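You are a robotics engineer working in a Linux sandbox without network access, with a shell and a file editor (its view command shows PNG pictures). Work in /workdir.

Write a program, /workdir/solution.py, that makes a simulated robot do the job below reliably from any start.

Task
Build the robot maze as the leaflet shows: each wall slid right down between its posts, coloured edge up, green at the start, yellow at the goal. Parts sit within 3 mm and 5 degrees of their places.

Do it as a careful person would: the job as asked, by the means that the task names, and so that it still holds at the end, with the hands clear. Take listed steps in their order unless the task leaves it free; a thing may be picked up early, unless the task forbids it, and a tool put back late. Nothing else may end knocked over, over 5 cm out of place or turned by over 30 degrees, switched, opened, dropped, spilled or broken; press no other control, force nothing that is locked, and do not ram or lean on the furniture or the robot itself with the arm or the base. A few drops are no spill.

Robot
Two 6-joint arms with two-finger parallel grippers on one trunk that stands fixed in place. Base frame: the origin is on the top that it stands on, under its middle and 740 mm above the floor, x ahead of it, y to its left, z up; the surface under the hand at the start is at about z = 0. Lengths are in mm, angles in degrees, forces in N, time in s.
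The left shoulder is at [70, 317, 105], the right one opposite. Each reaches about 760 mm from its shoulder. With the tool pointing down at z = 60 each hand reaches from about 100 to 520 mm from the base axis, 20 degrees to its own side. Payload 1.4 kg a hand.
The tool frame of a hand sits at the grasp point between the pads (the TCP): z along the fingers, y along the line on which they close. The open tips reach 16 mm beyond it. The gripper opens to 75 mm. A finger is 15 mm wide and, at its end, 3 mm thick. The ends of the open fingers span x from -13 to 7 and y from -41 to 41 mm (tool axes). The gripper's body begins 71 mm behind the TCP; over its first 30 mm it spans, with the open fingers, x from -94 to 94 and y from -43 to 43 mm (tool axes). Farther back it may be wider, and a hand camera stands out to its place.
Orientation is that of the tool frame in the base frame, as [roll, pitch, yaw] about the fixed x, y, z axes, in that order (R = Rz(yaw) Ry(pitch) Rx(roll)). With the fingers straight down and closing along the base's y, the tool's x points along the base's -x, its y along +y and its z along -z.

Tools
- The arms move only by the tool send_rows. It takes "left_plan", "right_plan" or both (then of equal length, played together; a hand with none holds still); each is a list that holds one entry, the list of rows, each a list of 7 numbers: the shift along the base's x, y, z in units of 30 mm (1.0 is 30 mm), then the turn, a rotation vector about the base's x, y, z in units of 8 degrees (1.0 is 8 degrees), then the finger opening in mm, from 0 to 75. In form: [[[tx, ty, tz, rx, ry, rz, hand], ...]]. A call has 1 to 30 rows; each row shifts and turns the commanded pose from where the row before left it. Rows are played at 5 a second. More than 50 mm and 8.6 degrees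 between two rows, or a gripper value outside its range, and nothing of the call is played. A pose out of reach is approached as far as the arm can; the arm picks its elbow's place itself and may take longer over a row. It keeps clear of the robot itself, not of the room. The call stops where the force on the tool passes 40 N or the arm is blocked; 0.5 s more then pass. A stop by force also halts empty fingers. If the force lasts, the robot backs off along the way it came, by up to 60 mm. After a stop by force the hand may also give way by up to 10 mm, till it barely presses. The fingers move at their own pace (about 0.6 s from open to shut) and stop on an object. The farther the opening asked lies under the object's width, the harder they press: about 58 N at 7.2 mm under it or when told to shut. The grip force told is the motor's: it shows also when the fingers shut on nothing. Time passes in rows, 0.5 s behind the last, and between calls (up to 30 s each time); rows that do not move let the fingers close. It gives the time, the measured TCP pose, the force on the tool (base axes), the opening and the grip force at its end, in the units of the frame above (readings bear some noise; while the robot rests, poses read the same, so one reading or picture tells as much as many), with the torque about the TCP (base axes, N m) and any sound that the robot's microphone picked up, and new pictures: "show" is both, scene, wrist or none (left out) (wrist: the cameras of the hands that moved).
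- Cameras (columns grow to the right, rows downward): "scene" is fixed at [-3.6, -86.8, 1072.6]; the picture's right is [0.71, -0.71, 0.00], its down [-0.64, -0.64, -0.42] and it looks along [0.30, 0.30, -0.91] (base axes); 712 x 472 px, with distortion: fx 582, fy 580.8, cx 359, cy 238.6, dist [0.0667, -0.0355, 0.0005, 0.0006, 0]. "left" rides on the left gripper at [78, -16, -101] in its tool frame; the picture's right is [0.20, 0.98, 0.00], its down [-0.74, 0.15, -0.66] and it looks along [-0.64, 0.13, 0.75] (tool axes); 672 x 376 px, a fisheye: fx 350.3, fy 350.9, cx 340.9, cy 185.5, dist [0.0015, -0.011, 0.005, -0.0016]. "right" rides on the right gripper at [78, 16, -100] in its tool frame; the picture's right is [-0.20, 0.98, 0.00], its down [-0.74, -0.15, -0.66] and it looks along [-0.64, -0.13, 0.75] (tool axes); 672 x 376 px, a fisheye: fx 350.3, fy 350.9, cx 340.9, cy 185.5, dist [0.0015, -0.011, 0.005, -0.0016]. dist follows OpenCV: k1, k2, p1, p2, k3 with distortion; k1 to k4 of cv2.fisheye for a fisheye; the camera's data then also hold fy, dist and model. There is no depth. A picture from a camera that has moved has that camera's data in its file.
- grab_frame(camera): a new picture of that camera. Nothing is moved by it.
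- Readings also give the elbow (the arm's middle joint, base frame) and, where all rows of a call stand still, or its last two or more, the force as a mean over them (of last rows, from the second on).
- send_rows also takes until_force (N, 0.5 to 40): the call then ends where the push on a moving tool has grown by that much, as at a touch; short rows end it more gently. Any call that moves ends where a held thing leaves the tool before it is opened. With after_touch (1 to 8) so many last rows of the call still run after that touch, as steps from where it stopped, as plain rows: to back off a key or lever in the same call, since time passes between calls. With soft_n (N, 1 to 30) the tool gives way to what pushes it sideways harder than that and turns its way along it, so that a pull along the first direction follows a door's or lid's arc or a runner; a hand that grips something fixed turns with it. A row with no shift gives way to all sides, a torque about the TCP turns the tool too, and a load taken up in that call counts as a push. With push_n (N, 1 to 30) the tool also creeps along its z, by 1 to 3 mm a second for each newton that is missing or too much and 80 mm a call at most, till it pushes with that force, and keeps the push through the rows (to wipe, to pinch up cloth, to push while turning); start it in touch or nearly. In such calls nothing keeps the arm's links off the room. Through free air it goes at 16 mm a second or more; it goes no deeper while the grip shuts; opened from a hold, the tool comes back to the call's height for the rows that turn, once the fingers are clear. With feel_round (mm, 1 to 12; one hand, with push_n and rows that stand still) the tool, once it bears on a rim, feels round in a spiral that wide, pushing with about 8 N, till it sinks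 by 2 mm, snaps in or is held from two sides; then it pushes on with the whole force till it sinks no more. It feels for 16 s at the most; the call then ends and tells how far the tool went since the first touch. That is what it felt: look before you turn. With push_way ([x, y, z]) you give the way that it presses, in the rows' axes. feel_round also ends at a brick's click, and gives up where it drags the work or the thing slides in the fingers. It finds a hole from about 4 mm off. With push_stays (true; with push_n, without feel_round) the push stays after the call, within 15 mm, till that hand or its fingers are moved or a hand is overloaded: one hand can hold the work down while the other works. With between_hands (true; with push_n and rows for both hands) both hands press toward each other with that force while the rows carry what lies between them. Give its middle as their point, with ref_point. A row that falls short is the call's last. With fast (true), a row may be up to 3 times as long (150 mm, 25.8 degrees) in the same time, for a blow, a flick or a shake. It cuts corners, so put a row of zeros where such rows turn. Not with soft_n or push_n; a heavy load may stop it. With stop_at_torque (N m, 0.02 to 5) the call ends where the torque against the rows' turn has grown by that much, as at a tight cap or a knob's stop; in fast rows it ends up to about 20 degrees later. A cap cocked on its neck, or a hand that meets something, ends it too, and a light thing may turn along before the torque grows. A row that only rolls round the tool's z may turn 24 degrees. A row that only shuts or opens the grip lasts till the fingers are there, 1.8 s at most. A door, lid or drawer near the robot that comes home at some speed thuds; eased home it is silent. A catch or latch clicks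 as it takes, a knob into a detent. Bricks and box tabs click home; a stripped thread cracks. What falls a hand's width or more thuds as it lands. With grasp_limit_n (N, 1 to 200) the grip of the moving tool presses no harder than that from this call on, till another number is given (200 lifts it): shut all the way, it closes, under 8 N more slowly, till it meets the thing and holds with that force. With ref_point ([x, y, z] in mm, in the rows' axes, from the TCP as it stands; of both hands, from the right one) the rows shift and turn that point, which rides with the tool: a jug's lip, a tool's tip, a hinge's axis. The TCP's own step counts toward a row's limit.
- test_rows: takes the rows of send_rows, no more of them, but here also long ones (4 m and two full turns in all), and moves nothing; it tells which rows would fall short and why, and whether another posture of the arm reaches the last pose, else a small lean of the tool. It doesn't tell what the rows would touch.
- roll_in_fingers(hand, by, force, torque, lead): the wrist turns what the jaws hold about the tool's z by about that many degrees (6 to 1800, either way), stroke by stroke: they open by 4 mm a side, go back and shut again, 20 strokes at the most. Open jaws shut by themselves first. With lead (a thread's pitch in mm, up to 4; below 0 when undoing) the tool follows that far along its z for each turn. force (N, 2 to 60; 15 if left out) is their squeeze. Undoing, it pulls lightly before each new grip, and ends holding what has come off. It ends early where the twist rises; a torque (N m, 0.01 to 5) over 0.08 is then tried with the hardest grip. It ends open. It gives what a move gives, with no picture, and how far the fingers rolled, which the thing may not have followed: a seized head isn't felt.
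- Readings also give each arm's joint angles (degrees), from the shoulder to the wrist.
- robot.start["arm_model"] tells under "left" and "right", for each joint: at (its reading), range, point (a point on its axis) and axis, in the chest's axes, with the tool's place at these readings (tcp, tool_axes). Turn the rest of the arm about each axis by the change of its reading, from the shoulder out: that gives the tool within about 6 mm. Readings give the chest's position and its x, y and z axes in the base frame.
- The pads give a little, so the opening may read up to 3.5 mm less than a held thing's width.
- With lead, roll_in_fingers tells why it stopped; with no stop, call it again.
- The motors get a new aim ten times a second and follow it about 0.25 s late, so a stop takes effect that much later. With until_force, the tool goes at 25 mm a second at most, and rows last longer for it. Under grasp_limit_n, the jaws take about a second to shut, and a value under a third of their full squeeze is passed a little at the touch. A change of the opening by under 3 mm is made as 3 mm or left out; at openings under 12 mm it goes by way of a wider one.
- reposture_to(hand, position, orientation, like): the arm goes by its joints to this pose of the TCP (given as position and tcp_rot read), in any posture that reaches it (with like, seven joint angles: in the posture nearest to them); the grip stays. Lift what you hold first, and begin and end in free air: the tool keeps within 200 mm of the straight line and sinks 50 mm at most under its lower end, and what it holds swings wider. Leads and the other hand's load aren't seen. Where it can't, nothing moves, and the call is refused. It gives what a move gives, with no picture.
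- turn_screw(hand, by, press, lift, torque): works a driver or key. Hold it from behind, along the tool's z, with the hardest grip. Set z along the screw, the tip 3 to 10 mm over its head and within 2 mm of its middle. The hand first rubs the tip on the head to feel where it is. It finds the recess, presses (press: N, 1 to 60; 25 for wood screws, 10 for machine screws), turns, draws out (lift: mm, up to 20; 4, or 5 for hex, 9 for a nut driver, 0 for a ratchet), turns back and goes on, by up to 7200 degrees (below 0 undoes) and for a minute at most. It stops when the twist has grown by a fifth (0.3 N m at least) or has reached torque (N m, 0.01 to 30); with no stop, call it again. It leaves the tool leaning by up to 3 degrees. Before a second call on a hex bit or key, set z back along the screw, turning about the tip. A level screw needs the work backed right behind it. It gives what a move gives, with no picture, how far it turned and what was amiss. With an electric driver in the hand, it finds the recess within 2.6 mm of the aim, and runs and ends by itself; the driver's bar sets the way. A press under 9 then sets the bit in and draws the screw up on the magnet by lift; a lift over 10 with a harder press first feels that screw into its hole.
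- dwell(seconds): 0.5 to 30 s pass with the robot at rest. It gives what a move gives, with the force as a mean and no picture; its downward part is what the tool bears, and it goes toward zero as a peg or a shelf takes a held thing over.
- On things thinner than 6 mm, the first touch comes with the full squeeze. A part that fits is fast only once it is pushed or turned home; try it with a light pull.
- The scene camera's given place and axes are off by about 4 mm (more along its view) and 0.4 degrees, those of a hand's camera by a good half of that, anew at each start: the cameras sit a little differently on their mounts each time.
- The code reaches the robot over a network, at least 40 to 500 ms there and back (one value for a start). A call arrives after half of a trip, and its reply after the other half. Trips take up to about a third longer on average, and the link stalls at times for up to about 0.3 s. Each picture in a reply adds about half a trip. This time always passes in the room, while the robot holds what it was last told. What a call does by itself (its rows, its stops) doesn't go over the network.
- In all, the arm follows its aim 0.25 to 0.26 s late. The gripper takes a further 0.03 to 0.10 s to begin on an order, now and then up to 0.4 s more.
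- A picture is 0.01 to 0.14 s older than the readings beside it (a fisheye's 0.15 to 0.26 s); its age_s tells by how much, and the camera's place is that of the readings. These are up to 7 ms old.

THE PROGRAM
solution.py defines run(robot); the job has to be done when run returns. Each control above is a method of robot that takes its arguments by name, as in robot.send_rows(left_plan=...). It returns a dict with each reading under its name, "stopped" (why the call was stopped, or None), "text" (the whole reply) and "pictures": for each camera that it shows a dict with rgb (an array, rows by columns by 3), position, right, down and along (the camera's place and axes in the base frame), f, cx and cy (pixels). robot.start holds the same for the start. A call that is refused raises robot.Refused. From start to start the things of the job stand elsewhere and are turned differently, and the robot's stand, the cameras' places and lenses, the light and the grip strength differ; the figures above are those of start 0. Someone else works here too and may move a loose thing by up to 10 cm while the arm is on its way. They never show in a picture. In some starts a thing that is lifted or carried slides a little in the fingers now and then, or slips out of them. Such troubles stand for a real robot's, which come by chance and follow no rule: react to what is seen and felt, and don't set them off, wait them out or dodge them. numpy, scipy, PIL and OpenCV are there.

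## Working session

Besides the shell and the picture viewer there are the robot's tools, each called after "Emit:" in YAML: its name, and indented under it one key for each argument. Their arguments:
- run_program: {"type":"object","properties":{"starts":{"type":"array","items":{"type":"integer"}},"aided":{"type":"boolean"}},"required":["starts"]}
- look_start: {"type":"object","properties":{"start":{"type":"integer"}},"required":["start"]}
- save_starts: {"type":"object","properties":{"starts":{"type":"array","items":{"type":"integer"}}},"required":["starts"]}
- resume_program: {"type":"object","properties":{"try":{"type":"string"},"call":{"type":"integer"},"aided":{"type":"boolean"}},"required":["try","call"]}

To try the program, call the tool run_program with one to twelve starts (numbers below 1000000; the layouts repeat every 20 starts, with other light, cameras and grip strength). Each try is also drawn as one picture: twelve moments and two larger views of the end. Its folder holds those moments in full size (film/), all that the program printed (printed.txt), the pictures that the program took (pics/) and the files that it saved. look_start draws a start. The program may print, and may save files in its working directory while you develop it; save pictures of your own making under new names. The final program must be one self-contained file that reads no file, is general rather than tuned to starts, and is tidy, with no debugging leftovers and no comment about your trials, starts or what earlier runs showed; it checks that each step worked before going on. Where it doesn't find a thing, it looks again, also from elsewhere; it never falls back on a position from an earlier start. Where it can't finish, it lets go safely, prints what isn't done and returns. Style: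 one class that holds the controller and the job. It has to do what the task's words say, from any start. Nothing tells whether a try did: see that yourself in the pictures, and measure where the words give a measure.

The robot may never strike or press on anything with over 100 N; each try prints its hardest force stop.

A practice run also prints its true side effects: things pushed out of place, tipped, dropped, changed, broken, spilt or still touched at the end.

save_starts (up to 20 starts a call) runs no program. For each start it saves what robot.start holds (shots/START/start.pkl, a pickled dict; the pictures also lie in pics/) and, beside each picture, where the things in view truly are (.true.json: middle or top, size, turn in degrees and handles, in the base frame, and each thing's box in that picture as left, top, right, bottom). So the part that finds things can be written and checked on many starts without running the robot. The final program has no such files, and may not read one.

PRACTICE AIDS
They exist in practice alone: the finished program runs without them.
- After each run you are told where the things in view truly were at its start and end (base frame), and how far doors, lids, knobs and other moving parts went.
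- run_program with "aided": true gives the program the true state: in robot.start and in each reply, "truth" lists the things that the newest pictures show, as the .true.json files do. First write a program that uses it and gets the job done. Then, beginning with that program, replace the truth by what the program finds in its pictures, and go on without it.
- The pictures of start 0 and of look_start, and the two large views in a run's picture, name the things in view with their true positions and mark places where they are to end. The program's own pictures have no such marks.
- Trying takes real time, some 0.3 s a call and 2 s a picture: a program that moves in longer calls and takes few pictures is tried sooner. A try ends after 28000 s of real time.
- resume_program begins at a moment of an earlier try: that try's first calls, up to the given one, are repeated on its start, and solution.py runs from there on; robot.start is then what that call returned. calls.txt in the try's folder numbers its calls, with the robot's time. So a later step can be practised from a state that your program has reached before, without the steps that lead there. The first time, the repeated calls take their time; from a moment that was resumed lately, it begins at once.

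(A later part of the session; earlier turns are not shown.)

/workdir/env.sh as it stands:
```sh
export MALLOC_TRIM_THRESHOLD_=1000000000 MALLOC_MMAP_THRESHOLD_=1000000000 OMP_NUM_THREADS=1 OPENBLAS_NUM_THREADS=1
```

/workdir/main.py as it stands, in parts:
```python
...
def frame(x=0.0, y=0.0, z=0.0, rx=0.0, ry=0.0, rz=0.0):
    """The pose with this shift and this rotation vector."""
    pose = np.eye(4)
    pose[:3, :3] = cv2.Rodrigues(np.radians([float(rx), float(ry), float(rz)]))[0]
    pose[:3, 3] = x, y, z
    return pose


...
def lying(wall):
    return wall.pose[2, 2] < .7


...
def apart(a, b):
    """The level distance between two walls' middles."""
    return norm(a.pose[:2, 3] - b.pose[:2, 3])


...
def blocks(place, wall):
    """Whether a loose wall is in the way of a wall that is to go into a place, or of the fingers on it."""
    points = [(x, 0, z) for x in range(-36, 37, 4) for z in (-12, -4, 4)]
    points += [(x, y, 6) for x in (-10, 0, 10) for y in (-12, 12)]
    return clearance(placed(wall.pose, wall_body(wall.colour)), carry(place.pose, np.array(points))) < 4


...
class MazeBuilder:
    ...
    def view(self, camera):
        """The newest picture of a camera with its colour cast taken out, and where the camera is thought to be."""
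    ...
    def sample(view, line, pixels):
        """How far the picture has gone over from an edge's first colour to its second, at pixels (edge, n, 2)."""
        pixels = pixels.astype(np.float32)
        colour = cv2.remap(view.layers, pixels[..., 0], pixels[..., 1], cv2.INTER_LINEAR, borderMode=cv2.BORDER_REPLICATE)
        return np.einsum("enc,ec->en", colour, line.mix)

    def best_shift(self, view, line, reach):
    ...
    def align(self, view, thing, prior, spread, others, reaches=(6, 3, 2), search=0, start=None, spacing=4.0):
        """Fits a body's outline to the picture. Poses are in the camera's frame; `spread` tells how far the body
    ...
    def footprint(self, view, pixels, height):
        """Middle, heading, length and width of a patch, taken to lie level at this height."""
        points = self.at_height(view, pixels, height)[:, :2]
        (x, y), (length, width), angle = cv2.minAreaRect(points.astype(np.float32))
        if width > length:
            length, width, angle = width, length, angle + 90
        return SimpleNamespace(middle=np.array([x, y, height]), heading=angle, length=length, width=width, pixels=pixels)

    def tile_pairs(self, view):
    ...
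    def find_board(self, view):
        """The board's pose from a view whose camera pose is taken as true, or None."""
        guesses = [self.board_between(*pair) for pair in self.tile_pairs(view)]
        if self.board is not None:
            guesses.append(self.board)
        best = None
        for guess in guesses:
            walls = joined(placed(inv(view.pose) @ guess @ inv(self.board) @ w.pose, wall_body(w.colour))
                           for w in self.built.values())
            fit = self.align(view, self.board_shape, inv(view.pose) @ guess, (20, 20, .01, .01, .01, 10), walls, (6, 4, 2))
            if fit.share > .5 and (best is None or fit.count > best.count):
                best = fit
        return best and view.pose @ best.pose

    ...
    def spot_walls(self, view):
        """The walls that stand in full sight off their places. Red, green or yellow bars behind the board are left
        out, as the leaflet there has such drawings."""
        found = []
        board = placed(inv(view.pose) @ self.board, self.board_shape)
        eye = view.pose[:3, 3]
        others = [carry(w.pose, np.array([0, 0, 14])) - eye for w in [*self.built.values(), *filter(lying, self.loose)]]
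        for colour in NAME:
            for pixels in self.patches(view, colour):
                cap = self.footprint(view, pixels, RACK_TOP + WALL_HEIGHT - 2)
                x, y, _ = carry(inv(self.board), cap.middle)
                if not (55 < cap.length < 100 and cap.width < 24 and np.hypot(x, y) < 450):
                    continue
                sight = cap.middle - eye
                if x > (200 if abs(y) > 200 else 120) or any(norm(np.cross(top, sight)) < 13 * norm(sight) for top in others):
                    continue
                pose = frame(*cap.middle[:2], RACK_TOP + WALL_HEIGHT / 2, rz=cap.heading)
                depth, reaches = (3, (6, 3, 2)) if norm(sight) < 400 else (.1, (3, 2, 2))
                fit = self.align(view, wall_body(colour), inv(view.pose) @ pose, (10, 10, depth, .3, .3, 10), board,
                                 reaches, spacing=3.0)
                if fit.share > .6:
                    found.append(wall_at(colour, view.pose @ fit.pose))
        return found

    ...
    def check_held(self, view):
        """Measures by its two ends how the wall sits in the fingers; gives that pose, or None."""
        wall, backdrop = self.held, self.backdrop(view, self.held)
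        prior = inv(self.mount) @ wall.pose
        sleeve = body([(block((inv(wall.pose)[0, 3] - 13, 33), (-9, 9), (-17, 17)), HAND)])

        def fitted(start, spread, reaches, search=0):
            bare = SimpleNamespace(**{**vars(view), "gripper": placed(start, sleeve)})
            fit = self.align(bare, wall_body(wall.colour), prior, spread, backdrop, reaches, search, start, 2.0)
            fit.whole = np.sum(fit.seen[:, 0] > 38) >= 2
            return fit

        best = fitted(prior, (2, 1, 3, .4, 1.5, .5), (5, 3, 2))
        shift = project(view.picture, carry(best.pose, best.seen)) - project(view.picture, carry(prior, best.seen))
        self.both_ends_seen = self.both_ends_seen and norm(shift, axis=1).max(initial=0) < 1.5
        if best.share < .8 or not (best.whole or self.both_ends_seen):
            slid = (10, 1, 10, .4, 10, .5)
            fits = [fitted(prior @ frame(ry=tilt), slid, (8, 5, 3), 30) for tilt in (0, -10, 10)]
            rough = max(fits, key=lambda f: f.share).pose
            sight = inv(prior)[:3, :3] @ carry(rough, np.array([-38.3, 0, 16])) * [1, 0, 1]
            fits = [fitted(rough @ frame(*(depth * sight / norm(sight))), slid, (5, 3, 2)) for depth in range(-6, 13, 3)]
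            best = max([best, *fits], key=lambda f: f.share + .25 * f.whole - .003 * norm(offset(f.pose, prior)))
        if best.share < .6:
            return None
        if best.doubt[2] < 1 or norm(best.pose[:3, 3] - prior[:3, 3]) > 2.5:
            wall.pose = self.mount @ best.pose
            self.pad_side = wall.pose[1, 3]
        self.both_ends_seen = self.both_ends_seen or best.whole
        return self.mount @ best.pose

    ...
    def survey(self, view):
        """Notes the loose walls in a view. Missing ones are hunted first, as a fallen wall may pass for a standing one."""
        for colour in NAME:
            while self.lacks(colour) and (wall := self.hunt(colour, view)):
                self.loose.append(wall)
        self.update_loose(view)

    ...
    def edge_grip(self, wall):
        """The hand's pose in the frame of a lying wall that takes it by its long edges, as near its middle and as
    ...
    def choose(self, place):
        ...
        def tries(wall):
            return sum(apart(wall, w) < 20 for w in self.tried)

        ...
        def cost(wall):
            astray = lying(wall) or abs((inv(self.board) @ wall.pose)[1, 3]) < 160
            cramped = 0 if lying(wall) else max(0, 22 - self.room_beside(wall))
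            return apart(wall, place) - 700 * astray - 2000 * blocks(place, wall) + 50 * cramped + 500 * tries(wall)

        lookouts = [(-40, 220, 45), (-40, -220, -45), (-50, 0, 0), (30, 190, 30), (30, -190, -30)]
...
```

Emit:
run_program:
  starts: [0,1,2,3,13,16,18,19]
  aided: true

```text
start 0: the program ran to its end; ended at 671 s after 253 calls; force stops 0; side effects: none; picture: runs/032_start0/film.png
truly, at the start (base frame, mm): red-topped wall middle [238.0, 506.0, 23.0], turned -90.0 degrees; red-topped wall middle [284.0, 54.0, 23.0], turned -90.0 degrees; red-topped wall middle [330.0, 506.0, 23.0], turned -90.0 degrees; red-topped wall middle [376.0, 54.0, 23.0], turned -90.0 degrees; yellow-topped wall middle [284.0, 506.0, 23.0], turned -90.0 degrees; green-topped wall middle [330.0, 54.0, 23.0], turned -90.0 degrees; red-topped wall middle [395.0, 473.0, 23.0], turned 98.0 degrees; red-topped wall middle [422.0, 506.0, 23.0], turned -90.0 degrees; red-topped wall middle [238.0, 54.0, 23.0], turned -90.0 degrees; red-topped wall middle [422.0, 54.0, 23.0], turned -90.0 degrees; red scrap tray middle [315.0, -185.0, 13.0], turned -90.0 degrees; new servo middle [275.0, -470.0, 24.0], turned -82.0 degrees; leaflet middle [587.0, -450.0, 133.0], turned -90.0 degrees; burnt servo middle [405.0, -565.0, 24.0], turned -102.0 degrees; scanner head middle [284.0, -565.0, 19.0], turned -75.0 degrees
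truly, at the end (base frame, mm): red-topped wall middle [420.0, 370.0, 28.0], turned -90.0 degrees; red-topped wall middle [285.0, 325.0, 28.0], turned 0.0 degrees; red-topped wall middle [375.0, 415.0, 28.0], turned 180.0 degrees; red-topped wall middle [375.0, 235.0, 28.0], turned 0.0 degrees; yellow-topped wall middle [420.0, 190.0, 28.0], turned 90.0 degrees; green-topped wall middle [285.0, 415.0, 28.0], turned 0.0 degrees; red-topped wall middle [420.0, 280.0, 28.0], turned -90.0 degrees; red-topped wall middle [240.0, 190.0, 28.0], turned 90.0 degrees; red-topped wall middle [285.0, 145.0, 28.0], turned 0.0 degrees; red-topped wall middle [240.0, 280.0, 28.0], turned -90.0 degrees; red scrap tray middle [315.0, -185.0, 13.0], turned -90.0 degrees; new servo middle [275.0, -470.0, 24.0], turned -82.0 degrees; leaflet middle [587.0, -450.0, 133.0], turned -90.0 degrees; burnt servo middle [405.0, -565.0, 24.0], turned -102.0 degrees; scanner head middle [284.0, -565.0, 19.0], turned -75.0 degrees
                                                                                                                                                                                                                                                                                                                                                                                                                                                                                                                                                                                                                                                                                                                                                                                                                                                                                                                                                                                                                                                                                                                                                                                                                                                                                                                                                                                                                                    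                                                                                                                                                                                                                                                                                                                                                                                                                                                                                                                                                                                                                                                                                                                                                                                                                                                                                                                                                                                                                                                                                                                                               
real 614 cpu 73

start 1: the program ran to its end; ended at 759 s after 252 calls; force stops 0; side effects: none; picture: runs/032_start1/film.png
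truly, at the start (base frame, mm): red-topped wall middle [238.0, 506.0, 23.0], turned -90.0 degrees; red-topped wall middle [284.0, 54.0, 23.0], turned -90.0 degrees; red-topped wall middle [330.0, 506.0, 23.0], turned -90.0 degrees; red-topped wall middle [376.0, 54.0, 23.0], turned -90.0 degrees; yellow-topped wall middle [284.0, 506.0, 23.0], turned -90.0 degrees; green-topped wall middle [330.0, 54.0, 23.0], turned -90.0 degrees; red-topped wall middle [376.0, 506.0, 23.0], turned -90.0 degrees; red-topped wall middle [422.0, 506.0, 23.0], turned -90.0 degrees; red-topped wall middle [238.0, 54.0, 23.0], turned -90.0 degrees; red-topped wall middle [422.0, 54.0, 23.0], turned -90.0 degrees; red scrap tray middle [315.0, -185.0, 13.0], turned -90.0 degrees; new servo middle [275.0, -470.0, 24.0], turned -82.0 degrees; leaflet middle [587.0, -450.0, 133.0], turned -90.0 degrees; burnt servo middle [405.0, -565.0, 24.0], turned -102.0 degrees; scanner head middle [284.0, -565.0, 19.0], turned -75.0 degrees
truly, at the end (base frame, mm): red-topped wall middle [375.0, 415.0, 28.0], turned -180.0 degrees; red-topped wall middle [285.0, 325.0, 28.0], turned 0.0 degrees; red-topped wall middle [420.0, 370.0, 28.0], turned -90.0 degrees; red-topped wall middle [375.0, 235.0, 28.0], turned 0.0 degrees; yellow-topped wall middle [420.0, 190.0, 28.0], turned 90.0 degrees; green-topped wall middle [285.0, 415.0, 28.0], turned 0.0 degrees; red-topped wall middle [240.0, 190.0, 28.0], turned 90.0 degrees; red-topped wall middle [420.0, 280.0, 28.0], turned 90.0 degrees; red-topped wall middle [285.0, 145.0, 28.0], turned 0.0 degrees; red-topped wall middle [240.0, 280.0, 28.0], turned -90.0 degrees; red scrap tray middle [315.0, -185.0, 13.0], turned -90.0 degrees; new servo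 middle [275.0, -470.0, 24.0], turned -82.0 degrees; leaflet middle [587.0, -450.0, 133.0], turned -90.0 degrees; burnt servo middle [405.0, -565.0, 24.0], turned -102.0 degrees; scanner head middle [284.0, -565.0, 19.0], turned -75.0 degrees
                                                                                                                                                                                                                                                                                                                                                                                                                                                                                                                                                                                                                                                                                                                                                                                                                                                                                                                                                                                                                                                                                                                                                                                                                                                                                                                                                                                                                                                                                                                                                                                                                                                                                                                                                                                                                                                                                                                                                                                                                                                                                                                                                                                                                                             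                                                                                                                                                                                                                                                                                                                                      
real 686 cpu 82

start 2: the program ran to its end; ended at 764 s after 276 calls; force stops 0; side effects: none; picture: runs/032_start2/film.png
truly, at the start (base frame, mm): red-topped wall middle [238.0, 506.0, 23.0], turned -90.0 degrees; red-topped wall middle [284.0, 54.0, 23.0], turned -90.0 degrees; red-topped wall middle [330.0, 506.0, 23.0], turned -90.0 degrees; red-topped wall middle [376.0, 54.0, 23.0], turned -90.0 degrees; yellow-topped wall middle [284.0, 506.0, 23.0], turned -90.0 degrees; green-topped wall middle [330.0, 54.0, 23.0], turned -90.0 degrees; red-topped wall middle [376.0, 506.0, 23.0], turned -90.0 degrees; red-topped wall middle [422.0, 506.0, 23.0], turned -90.0 degrees; red-topped wall middle [238.0, 54.0, 23.0], turned -90.0 degrees; red-topped wall middle [422.0, 54.0, 23.0], turned -90.0 degrees; red scrap tray middle [315.0, -185.0, 13.0], turned -90.0 degrees; new servo middle [275.0, -470.0, 24.0], turned -82.0 degrees; leaflet middle [587.0, -450.0, 133.0], turned -90.0 degrees; burnt servo middle [405.0, -565.0, 24.0], turned -102.0 degrees; scanner head middle [284.0, -565.0, 19.0], turned -75.0 degrees
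truly, at the end (base frame, mm): red-topped wall middle [375.0, 415.0, 28.0], turned -180.0 degrees; red-topped wall middle [285.0, 325.0, 28.0], turned 0.0 degrees; red-topped wall middle [420.0, 370.0, 28.0], turned -90.0 degrees; red-topped wall middle [375.0, 235.0, 28.0], turned 0.0 degrees; yellow-topped wall middle [420.0, 190.0, 28.0], turned 90.0 degrees; green-topped wall middle [285.0, 415.0, 28.0], turned 1.0 degrees; red-topped wall middle [240.0, 190.0, 28.0], turned 90.0 degrees; red-topped wall middle [240.0, 280.0, 28.0], turned 90.0 degrees; red-topped wall middle [285.0, 145.0, 28.0], turned 0.0 degrees; red-topped wall middle [420.0, 280.0, 28.0], turned -90.0 degrees; red scrap tray middle [315.0, -185.0, 13.0], turned -90.0 degrees; new servo middle [275.0, -470.0, 24.0], turned -82.0 degrees; leaflet middle [587.0, -450.0, 133.0], turned -90.0 degrees; burnt servo middle [405.0, -565.0, 24.0], turned -102.0 degrees; scanner head middle [284.0, -565.0, 19.0], turned -75.0 degrees
                                                                                                                                                                                                                                                                                                                                                                                                                                                                                                                                                                                                                                                                                                                                                                                                                                                                                                                                                                                                                                                                                                                                                                                                                                                                                                                                                                                                                                    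                                                                                                                                                                                                                                                                                                                                                                                                                                                                                                                                                                                                                                                                                                                                                                                                                                                                                                                                                                                                                                                                                                                                               
real 728 cpu 91

start 3: the program ran to its end; ended at 725 s after 255 calls; force stops 0; side effects: none; picture: runs/032_start3/film.png
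truly, at the start (base frame, mm): red-topped wall middle [188.0, 506.0, 23.0], turned -90.0 degrees; red-topped wall middle [234.0, 54.0, 23.0], turned -90.0 degrees; red-topped wall middle [280.0, 506.0, 23.0], turned -90.0 degrees; red-topped wall middle [326.0, 54.0, 23.0], turned -90.0 degrees; yellow-topped wall middle [234.0, 506.0, 23.0], turned -90.0 degrees; green-topped wall middle [280.0, 54.0, 23.0], turned -90.0 degrees; red-topped wall middle [326.0, 506.0, 23.0], turned -90.0 degrees; red-topped wall middle [372.0, 506.0, 23.0], turned -90.0 degrees; red-topped wall middle [188.0, 54.0, 23.0], turned -90.0 degrees; red-topped wall middle [372.0, 54.0, 23.0], turned -90.0 degrees; leaflet middle [537.0, -450.0, 133.0], turned -90.0 degrees; red scrap tray middle [265.0, -185.0, 13.0], turned -90.0 degrees; new servo middle [225.0, -470.0, 24.0], turned -82.0 degrees; burnt servo middle [355.0, -565.0, 24.0], turned -102.0 degrees; scanner head middle [234.0, -565.0, 19.0], turned -75.0 degrees
truly, at the end (base frame, mm): red-topped wall middle [325.0, 415.0, 28.0], turned -180.0 degrees; red-topped wall middle [235.0, 325.0, 28.0], turned 0.0 degrees; red-topped wall middle [370.0, 370.0, 28.0], turned -90.0 degrees; red-topped wall middle [325.0, 235.0, 28.0], turned 0.0 degrees; yellow-topped wall middle [370.0, 190.0, 28.0], turned 90.0 degrees; green-topped wall middle [235.0, 415.0, 28.0], turned 0.0 degrees; red-topped wall middle [190.0, 190.0, 28.0], turned 90.0 degrees; red-topped wall middle [370.0, 280.0, 28.0], turned 90.0 degrees; red-topped wall middle [235.0, 145.0, 28.0], turned 0.0 degrees; red-topped wall middle [190.0, 280.0, 28.0], turned -90.0 degrees; leaflet middle [537.0, -450.0, 133.0], turned -90.0 degrees; red scrap tray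 middle [265.0, -185.0, 13.0], turned -90.0 degrees; new servo middle [225.0, -470.0, 24.0], turned -82.0 degrees; burnt servo middle [355.0, -565.0, 24.0], turned -102.0 degrees; scanner head middle [234.0, -565.0, 19.0], turned -75.0 degrees
                                                                                                                                                                                                                                                                                                                                                                                                                                                                                                                                                                                                                                                                                                                                                                                                                                                                                                                                                                                                                                                                                                                                                                                                                                                                                                                                                                                                                                                                                                                                                                                                                                                                                                                                                                                                                                                                                                                                                                                                                                                                                                                                                                                                                                            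                                                                                                                                                                                                                                                                                                                                       
real 671 cpu 73

start 13: the program ran to its end; ended at 685 s after 252 calls; force stops 0; side effects: none; picture: runs/032_start13/film.png
truly, at the start (base frame, mm): red-topped wall middle [206.0, 510.0, 23.0], turned 96.0 degrees; red-topped wall middle [234.0, 54.0, 23.0], turned -90.0 degrees; red-topped wall middle [280.0, 506.0, 23.0], turned -90.0 degrees; red-topped wall middle [326.0, 54.0, 23.0], turned -90.0 degrees; yellow-topped wall middle [234.0, 506.0, 23.0], turned -90.0 degrees; green-topped wall middle [280.0, 54.0, 23.0], turned -90.0 degrees; red-topped wall middle [326.0, 506.0, 23.0], turned -90.0 degrees; red-topped wall middle [372.0, 506.0, 23.0], turned -90.0 degrees; red-topped wall middle [188.0, 54.0, 23.0], turned -90.0 degrees; red-topped wall middle [372.0, 54.0, 23.0], turned -90.0 degrees; leaflet middle [537.0, -450.0, 133.0], turned -90.0 degrees; red scrap tray middle [265.0, -185.0, 13.0], turned -90.0 degrees; new servo middle [225.0, -470.0, 24.0], turned -82.0 degrees; burnt servo middle [355.0, -565.0, 24.0], turned -102.0 degrees; scanner head middle [234.0, -565.0, 19.0], turned -75.0 degrees
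truly, at the end (base frame, mm): red-topped wall middle [325.0, 415.0, 28.0], turned 0.0 degrees; red-topped wall middle [235.0, 325.0, 28.0], turned 0.0 degrees; red-topped wall middle [370.0, 370.0, 28.0], turned -89.0 degrees; red-topped wall middle [325.0, 235.0, 28.0], turned 0.0 degrees; yellow-topped wall middle [370.0, 190.0, 28.0], turned 90.0 degrees; green-topped wall middle [235.0, 415.0, 28.0], turned 0.0 degrees; red-topped wall middle [190.0, 280.0, 28.0], turned 90.0 degrees; red-topped wall middle [190.0, 190.0, 28.0], turned 90.0 degrees; red-topped wall middle [235.0, 145.0, 28.0], turned 0.0 degrees; red-topped wall middle [370.0, 280.0, 28.0], turned -89.0 degrees; leaflet middle [537.0, -450.0, 133.0], turned -90.0 degrees; red scrap tray middle [265.0, -185.0, 13.0], turned -90.0 degrees; new servo middle [225.0, -470.0, 24.0], turned -82.0 degrees; burnt servo middle [355.0, -565.0, 24.0], turned -102.0 degrees; scanner head middle [234.0, -565.0, 19.0], turned -75.0 degrees
                                                                                                                                                                                                                                                                                                                                                                                                                                                                                                                                                                                                                                                                                                                                                                                                                                                                                                                                                                                                                                                                                                                                                                                                                                                                                                                                                                                                                                       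                                                                                                                                                                                                                                                                                                                                                                                                                                                                                                                                                                                                                                                                                                                                                                                                                                                                                                                                                                                                                                                                                                                                            
real 596 cpu 81

start 16: the program ran to its end; ended at 797 s after 260 calls; force stops 0; side effects: none; picture: runs/032_start16/film.png
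truly, at the start (base frame, mm): red-topped wall middle [238.0, 506.0, 23.0], turned -90.0 degrees; red-topped wall middle [284.0, 54.0, 23.0], turned -90.0 degrees; red-topped wall middle [330.0, 506.0, 23.0], turned -90.0 degrees; red-topped wall middle [376.0, 54.0, 23.0], turned -90.0 degrees; yellow-topped wall middle [284.0, 506.0, 23.0], turned -90.0 degrees; green-topped wall middle [330.0, 54.0, 23.0], turned -90.0 degrees; red-topped wall middle [376.0, 506.0, 23.0], turned -90.0 degrees; red-topped wall middle [422.0, 506.0, 23.0], turned -90.0 degrees; red-topped wall middle [238.0, 54.0, 23.0], turned -90.0 degrees; red-topped wall middle [406.0, 29.0, 23.0], turned 90.0 degrees; red scrap tray middle [315.0, -185.0, 13.0], turned -90.0 degrees; new servo middle [275.0, -470.0, 24.0], turned -82.0 degrees; leaflet middle [587.0, -450.0, 133.0], turned -90.0 degrees; burnt servo middle [405.0, -565.0, 24.0], turned -102.0 degrees; scanner head middle [284.0, -565.0, 19.0], turned -75.0 degrees
truly, at the end (base frame, mm): red-topped wall middle [420.0, 370.0, 28.0], turned -90.0 degrees; red-topped wall middle [285.0, 325.0, 28.0], turned 0.0 degrees; red-topped wall middle [240.0, 280.0, 28.0], turned 90.0 degrees; red-topped wall middle [375.0, 415.0, 28.0], turned 0.0 degrees; yellow-topped wall middle [420.0, 190.0, 28.0], turned 90.0 degrees; green-topped wall middle [285.0, 415.0, 28.0], turned 0.0 degrees; red-topped wall middle [420.0, 280.0, 28.0], turned 90.0 degrees; red-topped wall middle [240.0, 190.0, 28.0], turned 90.0 degrees; red-topped wall middle [285.0, 145.0, 28.0], turned 0.0 degrees; red-topped wall middle [375.0, 235.0, 28.0], turned -180.0 degrees; red scrap tray middle [315.0, -185.0, 13.0], turned -90.0 degrees; new servo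 middle [275.0, -470.0, 24.0], turned -82.0 degrees; leaflet middle [587.0, -450.0, 133.0], turned -90.0 degrees; burnt servo middle [405.0, -565.0, 24.0], turned -102.0 degrees; scanner head middle [284.0, -565.0, 19.0], turned -75.0 degrees
                                                                                                                                                                                                                                                                                                                                                                                                                                                                                                                                                                                                                                                                                                                                                                                                                                                                                                                                                                                                                                                                                                                                                                                                                                                                                                                                                                                                                                                                                                                                                                                                                                                                                                                                                                                                                                                                                                                                                                                                                                                                                                                                                                                                                                             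                                                                                                                                                                                                                                                                                                                                      
real 690 cpu 86

start 18: the program ran to its end; ended at 766 s after 265 calls; force stops 0; side effects: none; picture: runs/032_start18/film.png
truly, at the start (base frame, mm): red-topped wall middle [238.0, 506.0, 23.0], turned -90.0 degrees; red-topped wall middle [284.0, 54.0, 23.0], turned -90.0 degrees; red-topped wall middle [330.0, 506.0, 23.0], turned -90.0 degrees; red-topped wall middle [376.0, 54.0, 23.0], turned -90.0 degrees; yellow-topped wall middle [284.0, 506.0, 23.0], turned -90.0 degrees; green-topped wall middle [330.0, 54.0, 23.0], turned -90.0 degrees; red-topped wall middle [376.0, 506.0, 23.0], turned -90.0 degrees; red-topped wall middle [422.0, 506.0, 23.0], turned -90.0 degrees; red-topped wall middle [238.0, 54.0, 23.0], turned -90.0 degrees; red-topped wall middle [422.0, 54.0, 23.0], turned -90.0 degrees; red scrap tray middle [315.0, -185.0, 13.0], turned -90.0 degrees; new servo middle [275.0, -470.0, 24.0], turned -82.0 degrees; leaflet middle [587.0, -450.0, 133.0], turned -90.0 degrees; burnt servo middle [405.0, -565.0, 24.0], turned -102.0 degrees; scanner head middle [284.0, -565.0, 19.0], turned -75.0 degrees
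truly, at the end (base frame, mm): red-topped wall middle [375.0, 415.0, 28.0], turned -180.0 degrees; red-topped wall middle [285.0, 325.0, 28.0], turned 0.0 degrees; red-topped wall middle [420.0, 370.0, 28.0], turned -90.0 degrees; red-topped wall middle [375.0, 235.0, 28.0], turned 0.0 degrees; yellow-topped wall middle [420.0, 190.0, 28.0], turned 90.0 degrees; green-topped wall middle [285.0, 415.0, 28.0], turned 0.0 degrees; red-topped wall middle [240.0, 190.0, 28.0], turned 90.0 degrees; red-topped wall middle [420.0, 280.0, 28.0], turned 90.0 degrees; red-topped wall middle [285.0, 145.0, 28.0], turned 0.0 degrees; red-topped wall middle [240.0, 280.0, 28.0], turned -90.0 degrees; red scrap tray middle [315.0, -185.0, 13.0], turned -90.0 degrees; new servo middle [275.0, -470.0, 24.0], turned -82.0 degrees; leaflet middle [587.0, -450.0, 133.0], turned -90.0 degrees; burnt servo middle [405.0, -565.0, 24.0], turned -102.0 degrees; scanner head middle [284.0, -565.0, 19.0], turned -75.0 degrees; leaflet middle [585.0, 322.0, 133.0], turned -91.0 degrees
                                                                                                                                                                                                                                                                                                                                                                                                                                                                                                                                                                                                                                                                                                                                                                                                                                                                                                                                                                                                                                                                                                                                                                                                                                                                                                                                                                        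                                                                                                                                                                                                                                                                                                                                                                                                                                                                                                                                                                                                                                                                                                                                                                                                                                                                                                                                                                                                                                                                                                                                                                                                           
real 672 cpu 80

start 19: the program ran to its end; ended at 711 s after 245 calls; force stops 0; side effects: none; picture: runs/032_start19/film.png
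truly, at the start (base frame, mm): red-topped wall middle [238.0, 506.0, 23.0], turned -90.0 degrees; red-topped wall middle [284.0, 54.0, 23.0], turned -90.0 degrees; red-topped wall middle [330.0, 506.0, 23.0], turned -90.0 degrees; red-topped wall middle [376.0, 54.0, 23.0], turned -90.0 degrees; yellow-topped wall middle [284.0, 506.0, 23.0], turned -90.0 degrees; green-topped wall middle [330.0, 54.0, 23.0], turned -90.0 degrees; red-topped wall middle [376.0, 506.0, 23.0], turned -90.0 degrees; red-topped wall middle [422.0, 506.0, 23.0], turned -90.0 degrees; red-topped wall middle [238.0, 54.0, 23.0], turned -90.0 degrees; red-topped wall middle [422.0, 54.0, 23.0], turned -90.0 degrees; red scrap tray middle [315.0, -185.0, 13.0], turned -90.0 degrees; new servo middle [275.0, -470.0, 24.0], turned -82.0 degrees; leaflet middle [587.0, -450.0, 133.0], turned -90.0 degrees; burnt servo middle [405.0, -565.0, 24.0], turned -102.0 degrees; scanner head middle [284.0, -565.0, 19.0], turned -75.0 degrees
truly, at the end (base frame, mm): red-topped wall middle [375.0, 415.0, 28.0], turned -180.0 degrees; red-topped wall middle [285.0, 325.0, 28.0], turned 0.0 degrees; red-topped wall middle [420.0, 370.0, 28.0], turned -90.0 degrees; red-topped wall middle [375.0, 235.0, 28.0], turned 0.0 degrees; yellow-topped wall middle [420.0, 190.0, 28.0], turned 90.0 degrees; green-topped wall middle [285.0, 415.0, 28.0], turned 0.0 degrees; red-topped wall middle [240.0, 190.0, 28.0], turned 90.0 degrees; red-topped wall middle [240.0, 279.0, 28.0], turned 90.0 degrees; red-topped wall middle [285.0, 145.0, 28.0], turned 0.0 degrees; red-topped wall middle [420.0, 280.0, 28.0], turned -90.0 degrees; red scrap tray middle [315.0, -185.0, 13.0], turned -90.0 degrees; new servo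 middle [275.0, -470.0, 24.0], turned -82.0 degrees; leaflet middle [587.0, -450.0, 133.0], turned -90.0 degrees; burnt servo middle [405.0, -565.0, 24.0], turned -102.0 degrees; scanner head middle [284.0, -565.0, 19.0], turned -75.0 degrees; leaflet middle [594.0, 344.0, 133.0], turned -88.0 degrees
                                                                                                                                                                                                                                                                                                                                                                                                                                                                                                                                                                                                                                                                                                                                                                                                                                                                                                                                                                                                                                                                                                                                                                                                                                                                                                                                                                                                                                                                                                                                                                                                                                                                                                                                                                                                                                                                                                                                                                                                                                                                                                                                                                                 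                                                                                                                                                                                                                                                                                                                                                                                                  
real 640 cpu 79
```

```bash
cd /workdir; source env.sh; awk 'length>120{print FILENAME": "FNR": "length}' main.py; python -m pyflakes main.py 2>&1 | head; python - <<'E'
import ast,re
s=open('main.py').read(); t=ast.parse(s)
names=[n.name for n in ast.walk(t) if isinstance(n,ast.FunctionDef)]
for n in set(names):
    if len(re.findall(r'\b'+n+r'\b',s))<2: print('unused fn',n)
for n in t.body:
    if isinstance(n,ast.Assign):
        for x in ast.walk(n.targets[0]):
            if isinstance(x,ast.Name) and len(re.findall(r'\b'+x.id+r'\b',s))<2: print('unused const',x.id)
for a in set(re.findall(r'self\.(\w+)',s)):
    if len(re.findall(r'\b'+a+r'\b',s))<2: print('unused attr',a)
print([w for w in ('truth','open(','pickle','TODO','debug','trial') if w in s])
E
wc main.py
```

```text
main.py: 529: 122
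main.py: 624: 121
main.py: 646: 123
main.py: 697: 126
main.py: 763: 121
main.py: 911: 123
main.py: 971: 121
python3.13: No module named pyflakes
unused fn __init__
[]
 1270  8166 65793 main.py
```

```bash
cd /workdir; source env.sh; python - <<'E'
s=open('main.py').read()
def rep(a,b):
    global s
    assert s.count(a)==1,a
    s=s.replace(a,b)
rep('''        colour = cv2.remap(view.layers, pixels[..., 0], pixels[..., 1], cv2.INTER_LINEAR, borderMode=cv2.BORDER_REPLICATE)
''','''        colour = cv2.remap(view.layers, pixels[..., 0], pixels[..., 1], cv2.INTER_LINEAR,
                           borderMode=cv2.BORDER_REPLICATE)
''')
rep('''        return SimpleNamespace(middle=np.array([x, y, height]), heading=angle, length=length, width=width, pixels=pixels)
''','''        return SimpleNamespace(middle=np.array([x, y, height]), heading=angle, length=length, width=width)
''')
rep('''            fit = self.align(view, self.board_shape, inv(view.pose) @ guess, (20, 20, .01, .01, .01, 10), walls, (6, 4, 2))
''','''            fit = self.align(view, self.board_shape, inv(view.pose) @ guess, (20, 20, .01, .01, .01, 10), walls,
                             (6, 4, 2))
''')
rep('''                if x > (200 if abs(y) > 200 else 120) or any(norm(np.cross(top, sight)) < 13 * norm(sight) for top in others):
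''','''                known = any(norm(np.cross(top, sight)) < 13 * norm(sight) for top in others)
                if known or x > (200 if abs(y) > 200 else 120):
''')
rep('''            fits = [fitted(rough @ frame(*(depth * sight / norm(sight))), slid, (5, 3, 2)) for depth in range(-6, 13, 3)]
''','''            fits = [fitted(rough @ frame(*(depth * sight / norm(sight))), slid, (5, 3, 2))
                    for depth in range(-6, 13, 3)]
''')
rep('''"""Notes the loose walls in a view. Missing ones are hunted first, as a fallen wall may pass for a standing one."""''',
    '''"""Notes the loose walls in a view. Missing ones are hunted first: a fallen wall may pass for standing."""''')
rep('''            return apart(wall, place) - 700 * astray - 2000 * blocks(place, wall) + 50 * cramped + 500 * tries(wall)
''','''            return apart(wall, place) - 700 * astray - 2000 * blocks(place, wall) + 50 * cramped + 500 * tries(wall)
''')
open('main.py','w').write(s)
E
grep -n "\.pixels" main.py | grep -v "line\.pixels"; awk 'length>120{print FNR": "$0}' main.py
```

```text
975:             return wall.colour == place.colour and tries(wall) < 5 and not (lying(wall) and self.edge_grip(wall) is None)
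```

```bash
cd /workdir; source env.sh; python - <<'E'
s=open('main.py').read()
a='''            return wall.colour == place.colour and tries(wall) < 5 and not (lying(wall) and self.edge_grip(wall) is None)
'''
b='''            if wall.colour != place.colour or tries(wall) >= 5:
                return False
            return not lying(wall) or self.edge_grip(wall) is not None
'''
assert a in s
open('main.py','w').write(s.replace(a,b))
E
cp main.py solution.py; cp main.py main_v8.py; python -c "import solution"; md5sum solution.py
```

```text
9476494c68dd38a9173e5a99eaef99df  solution.py
```

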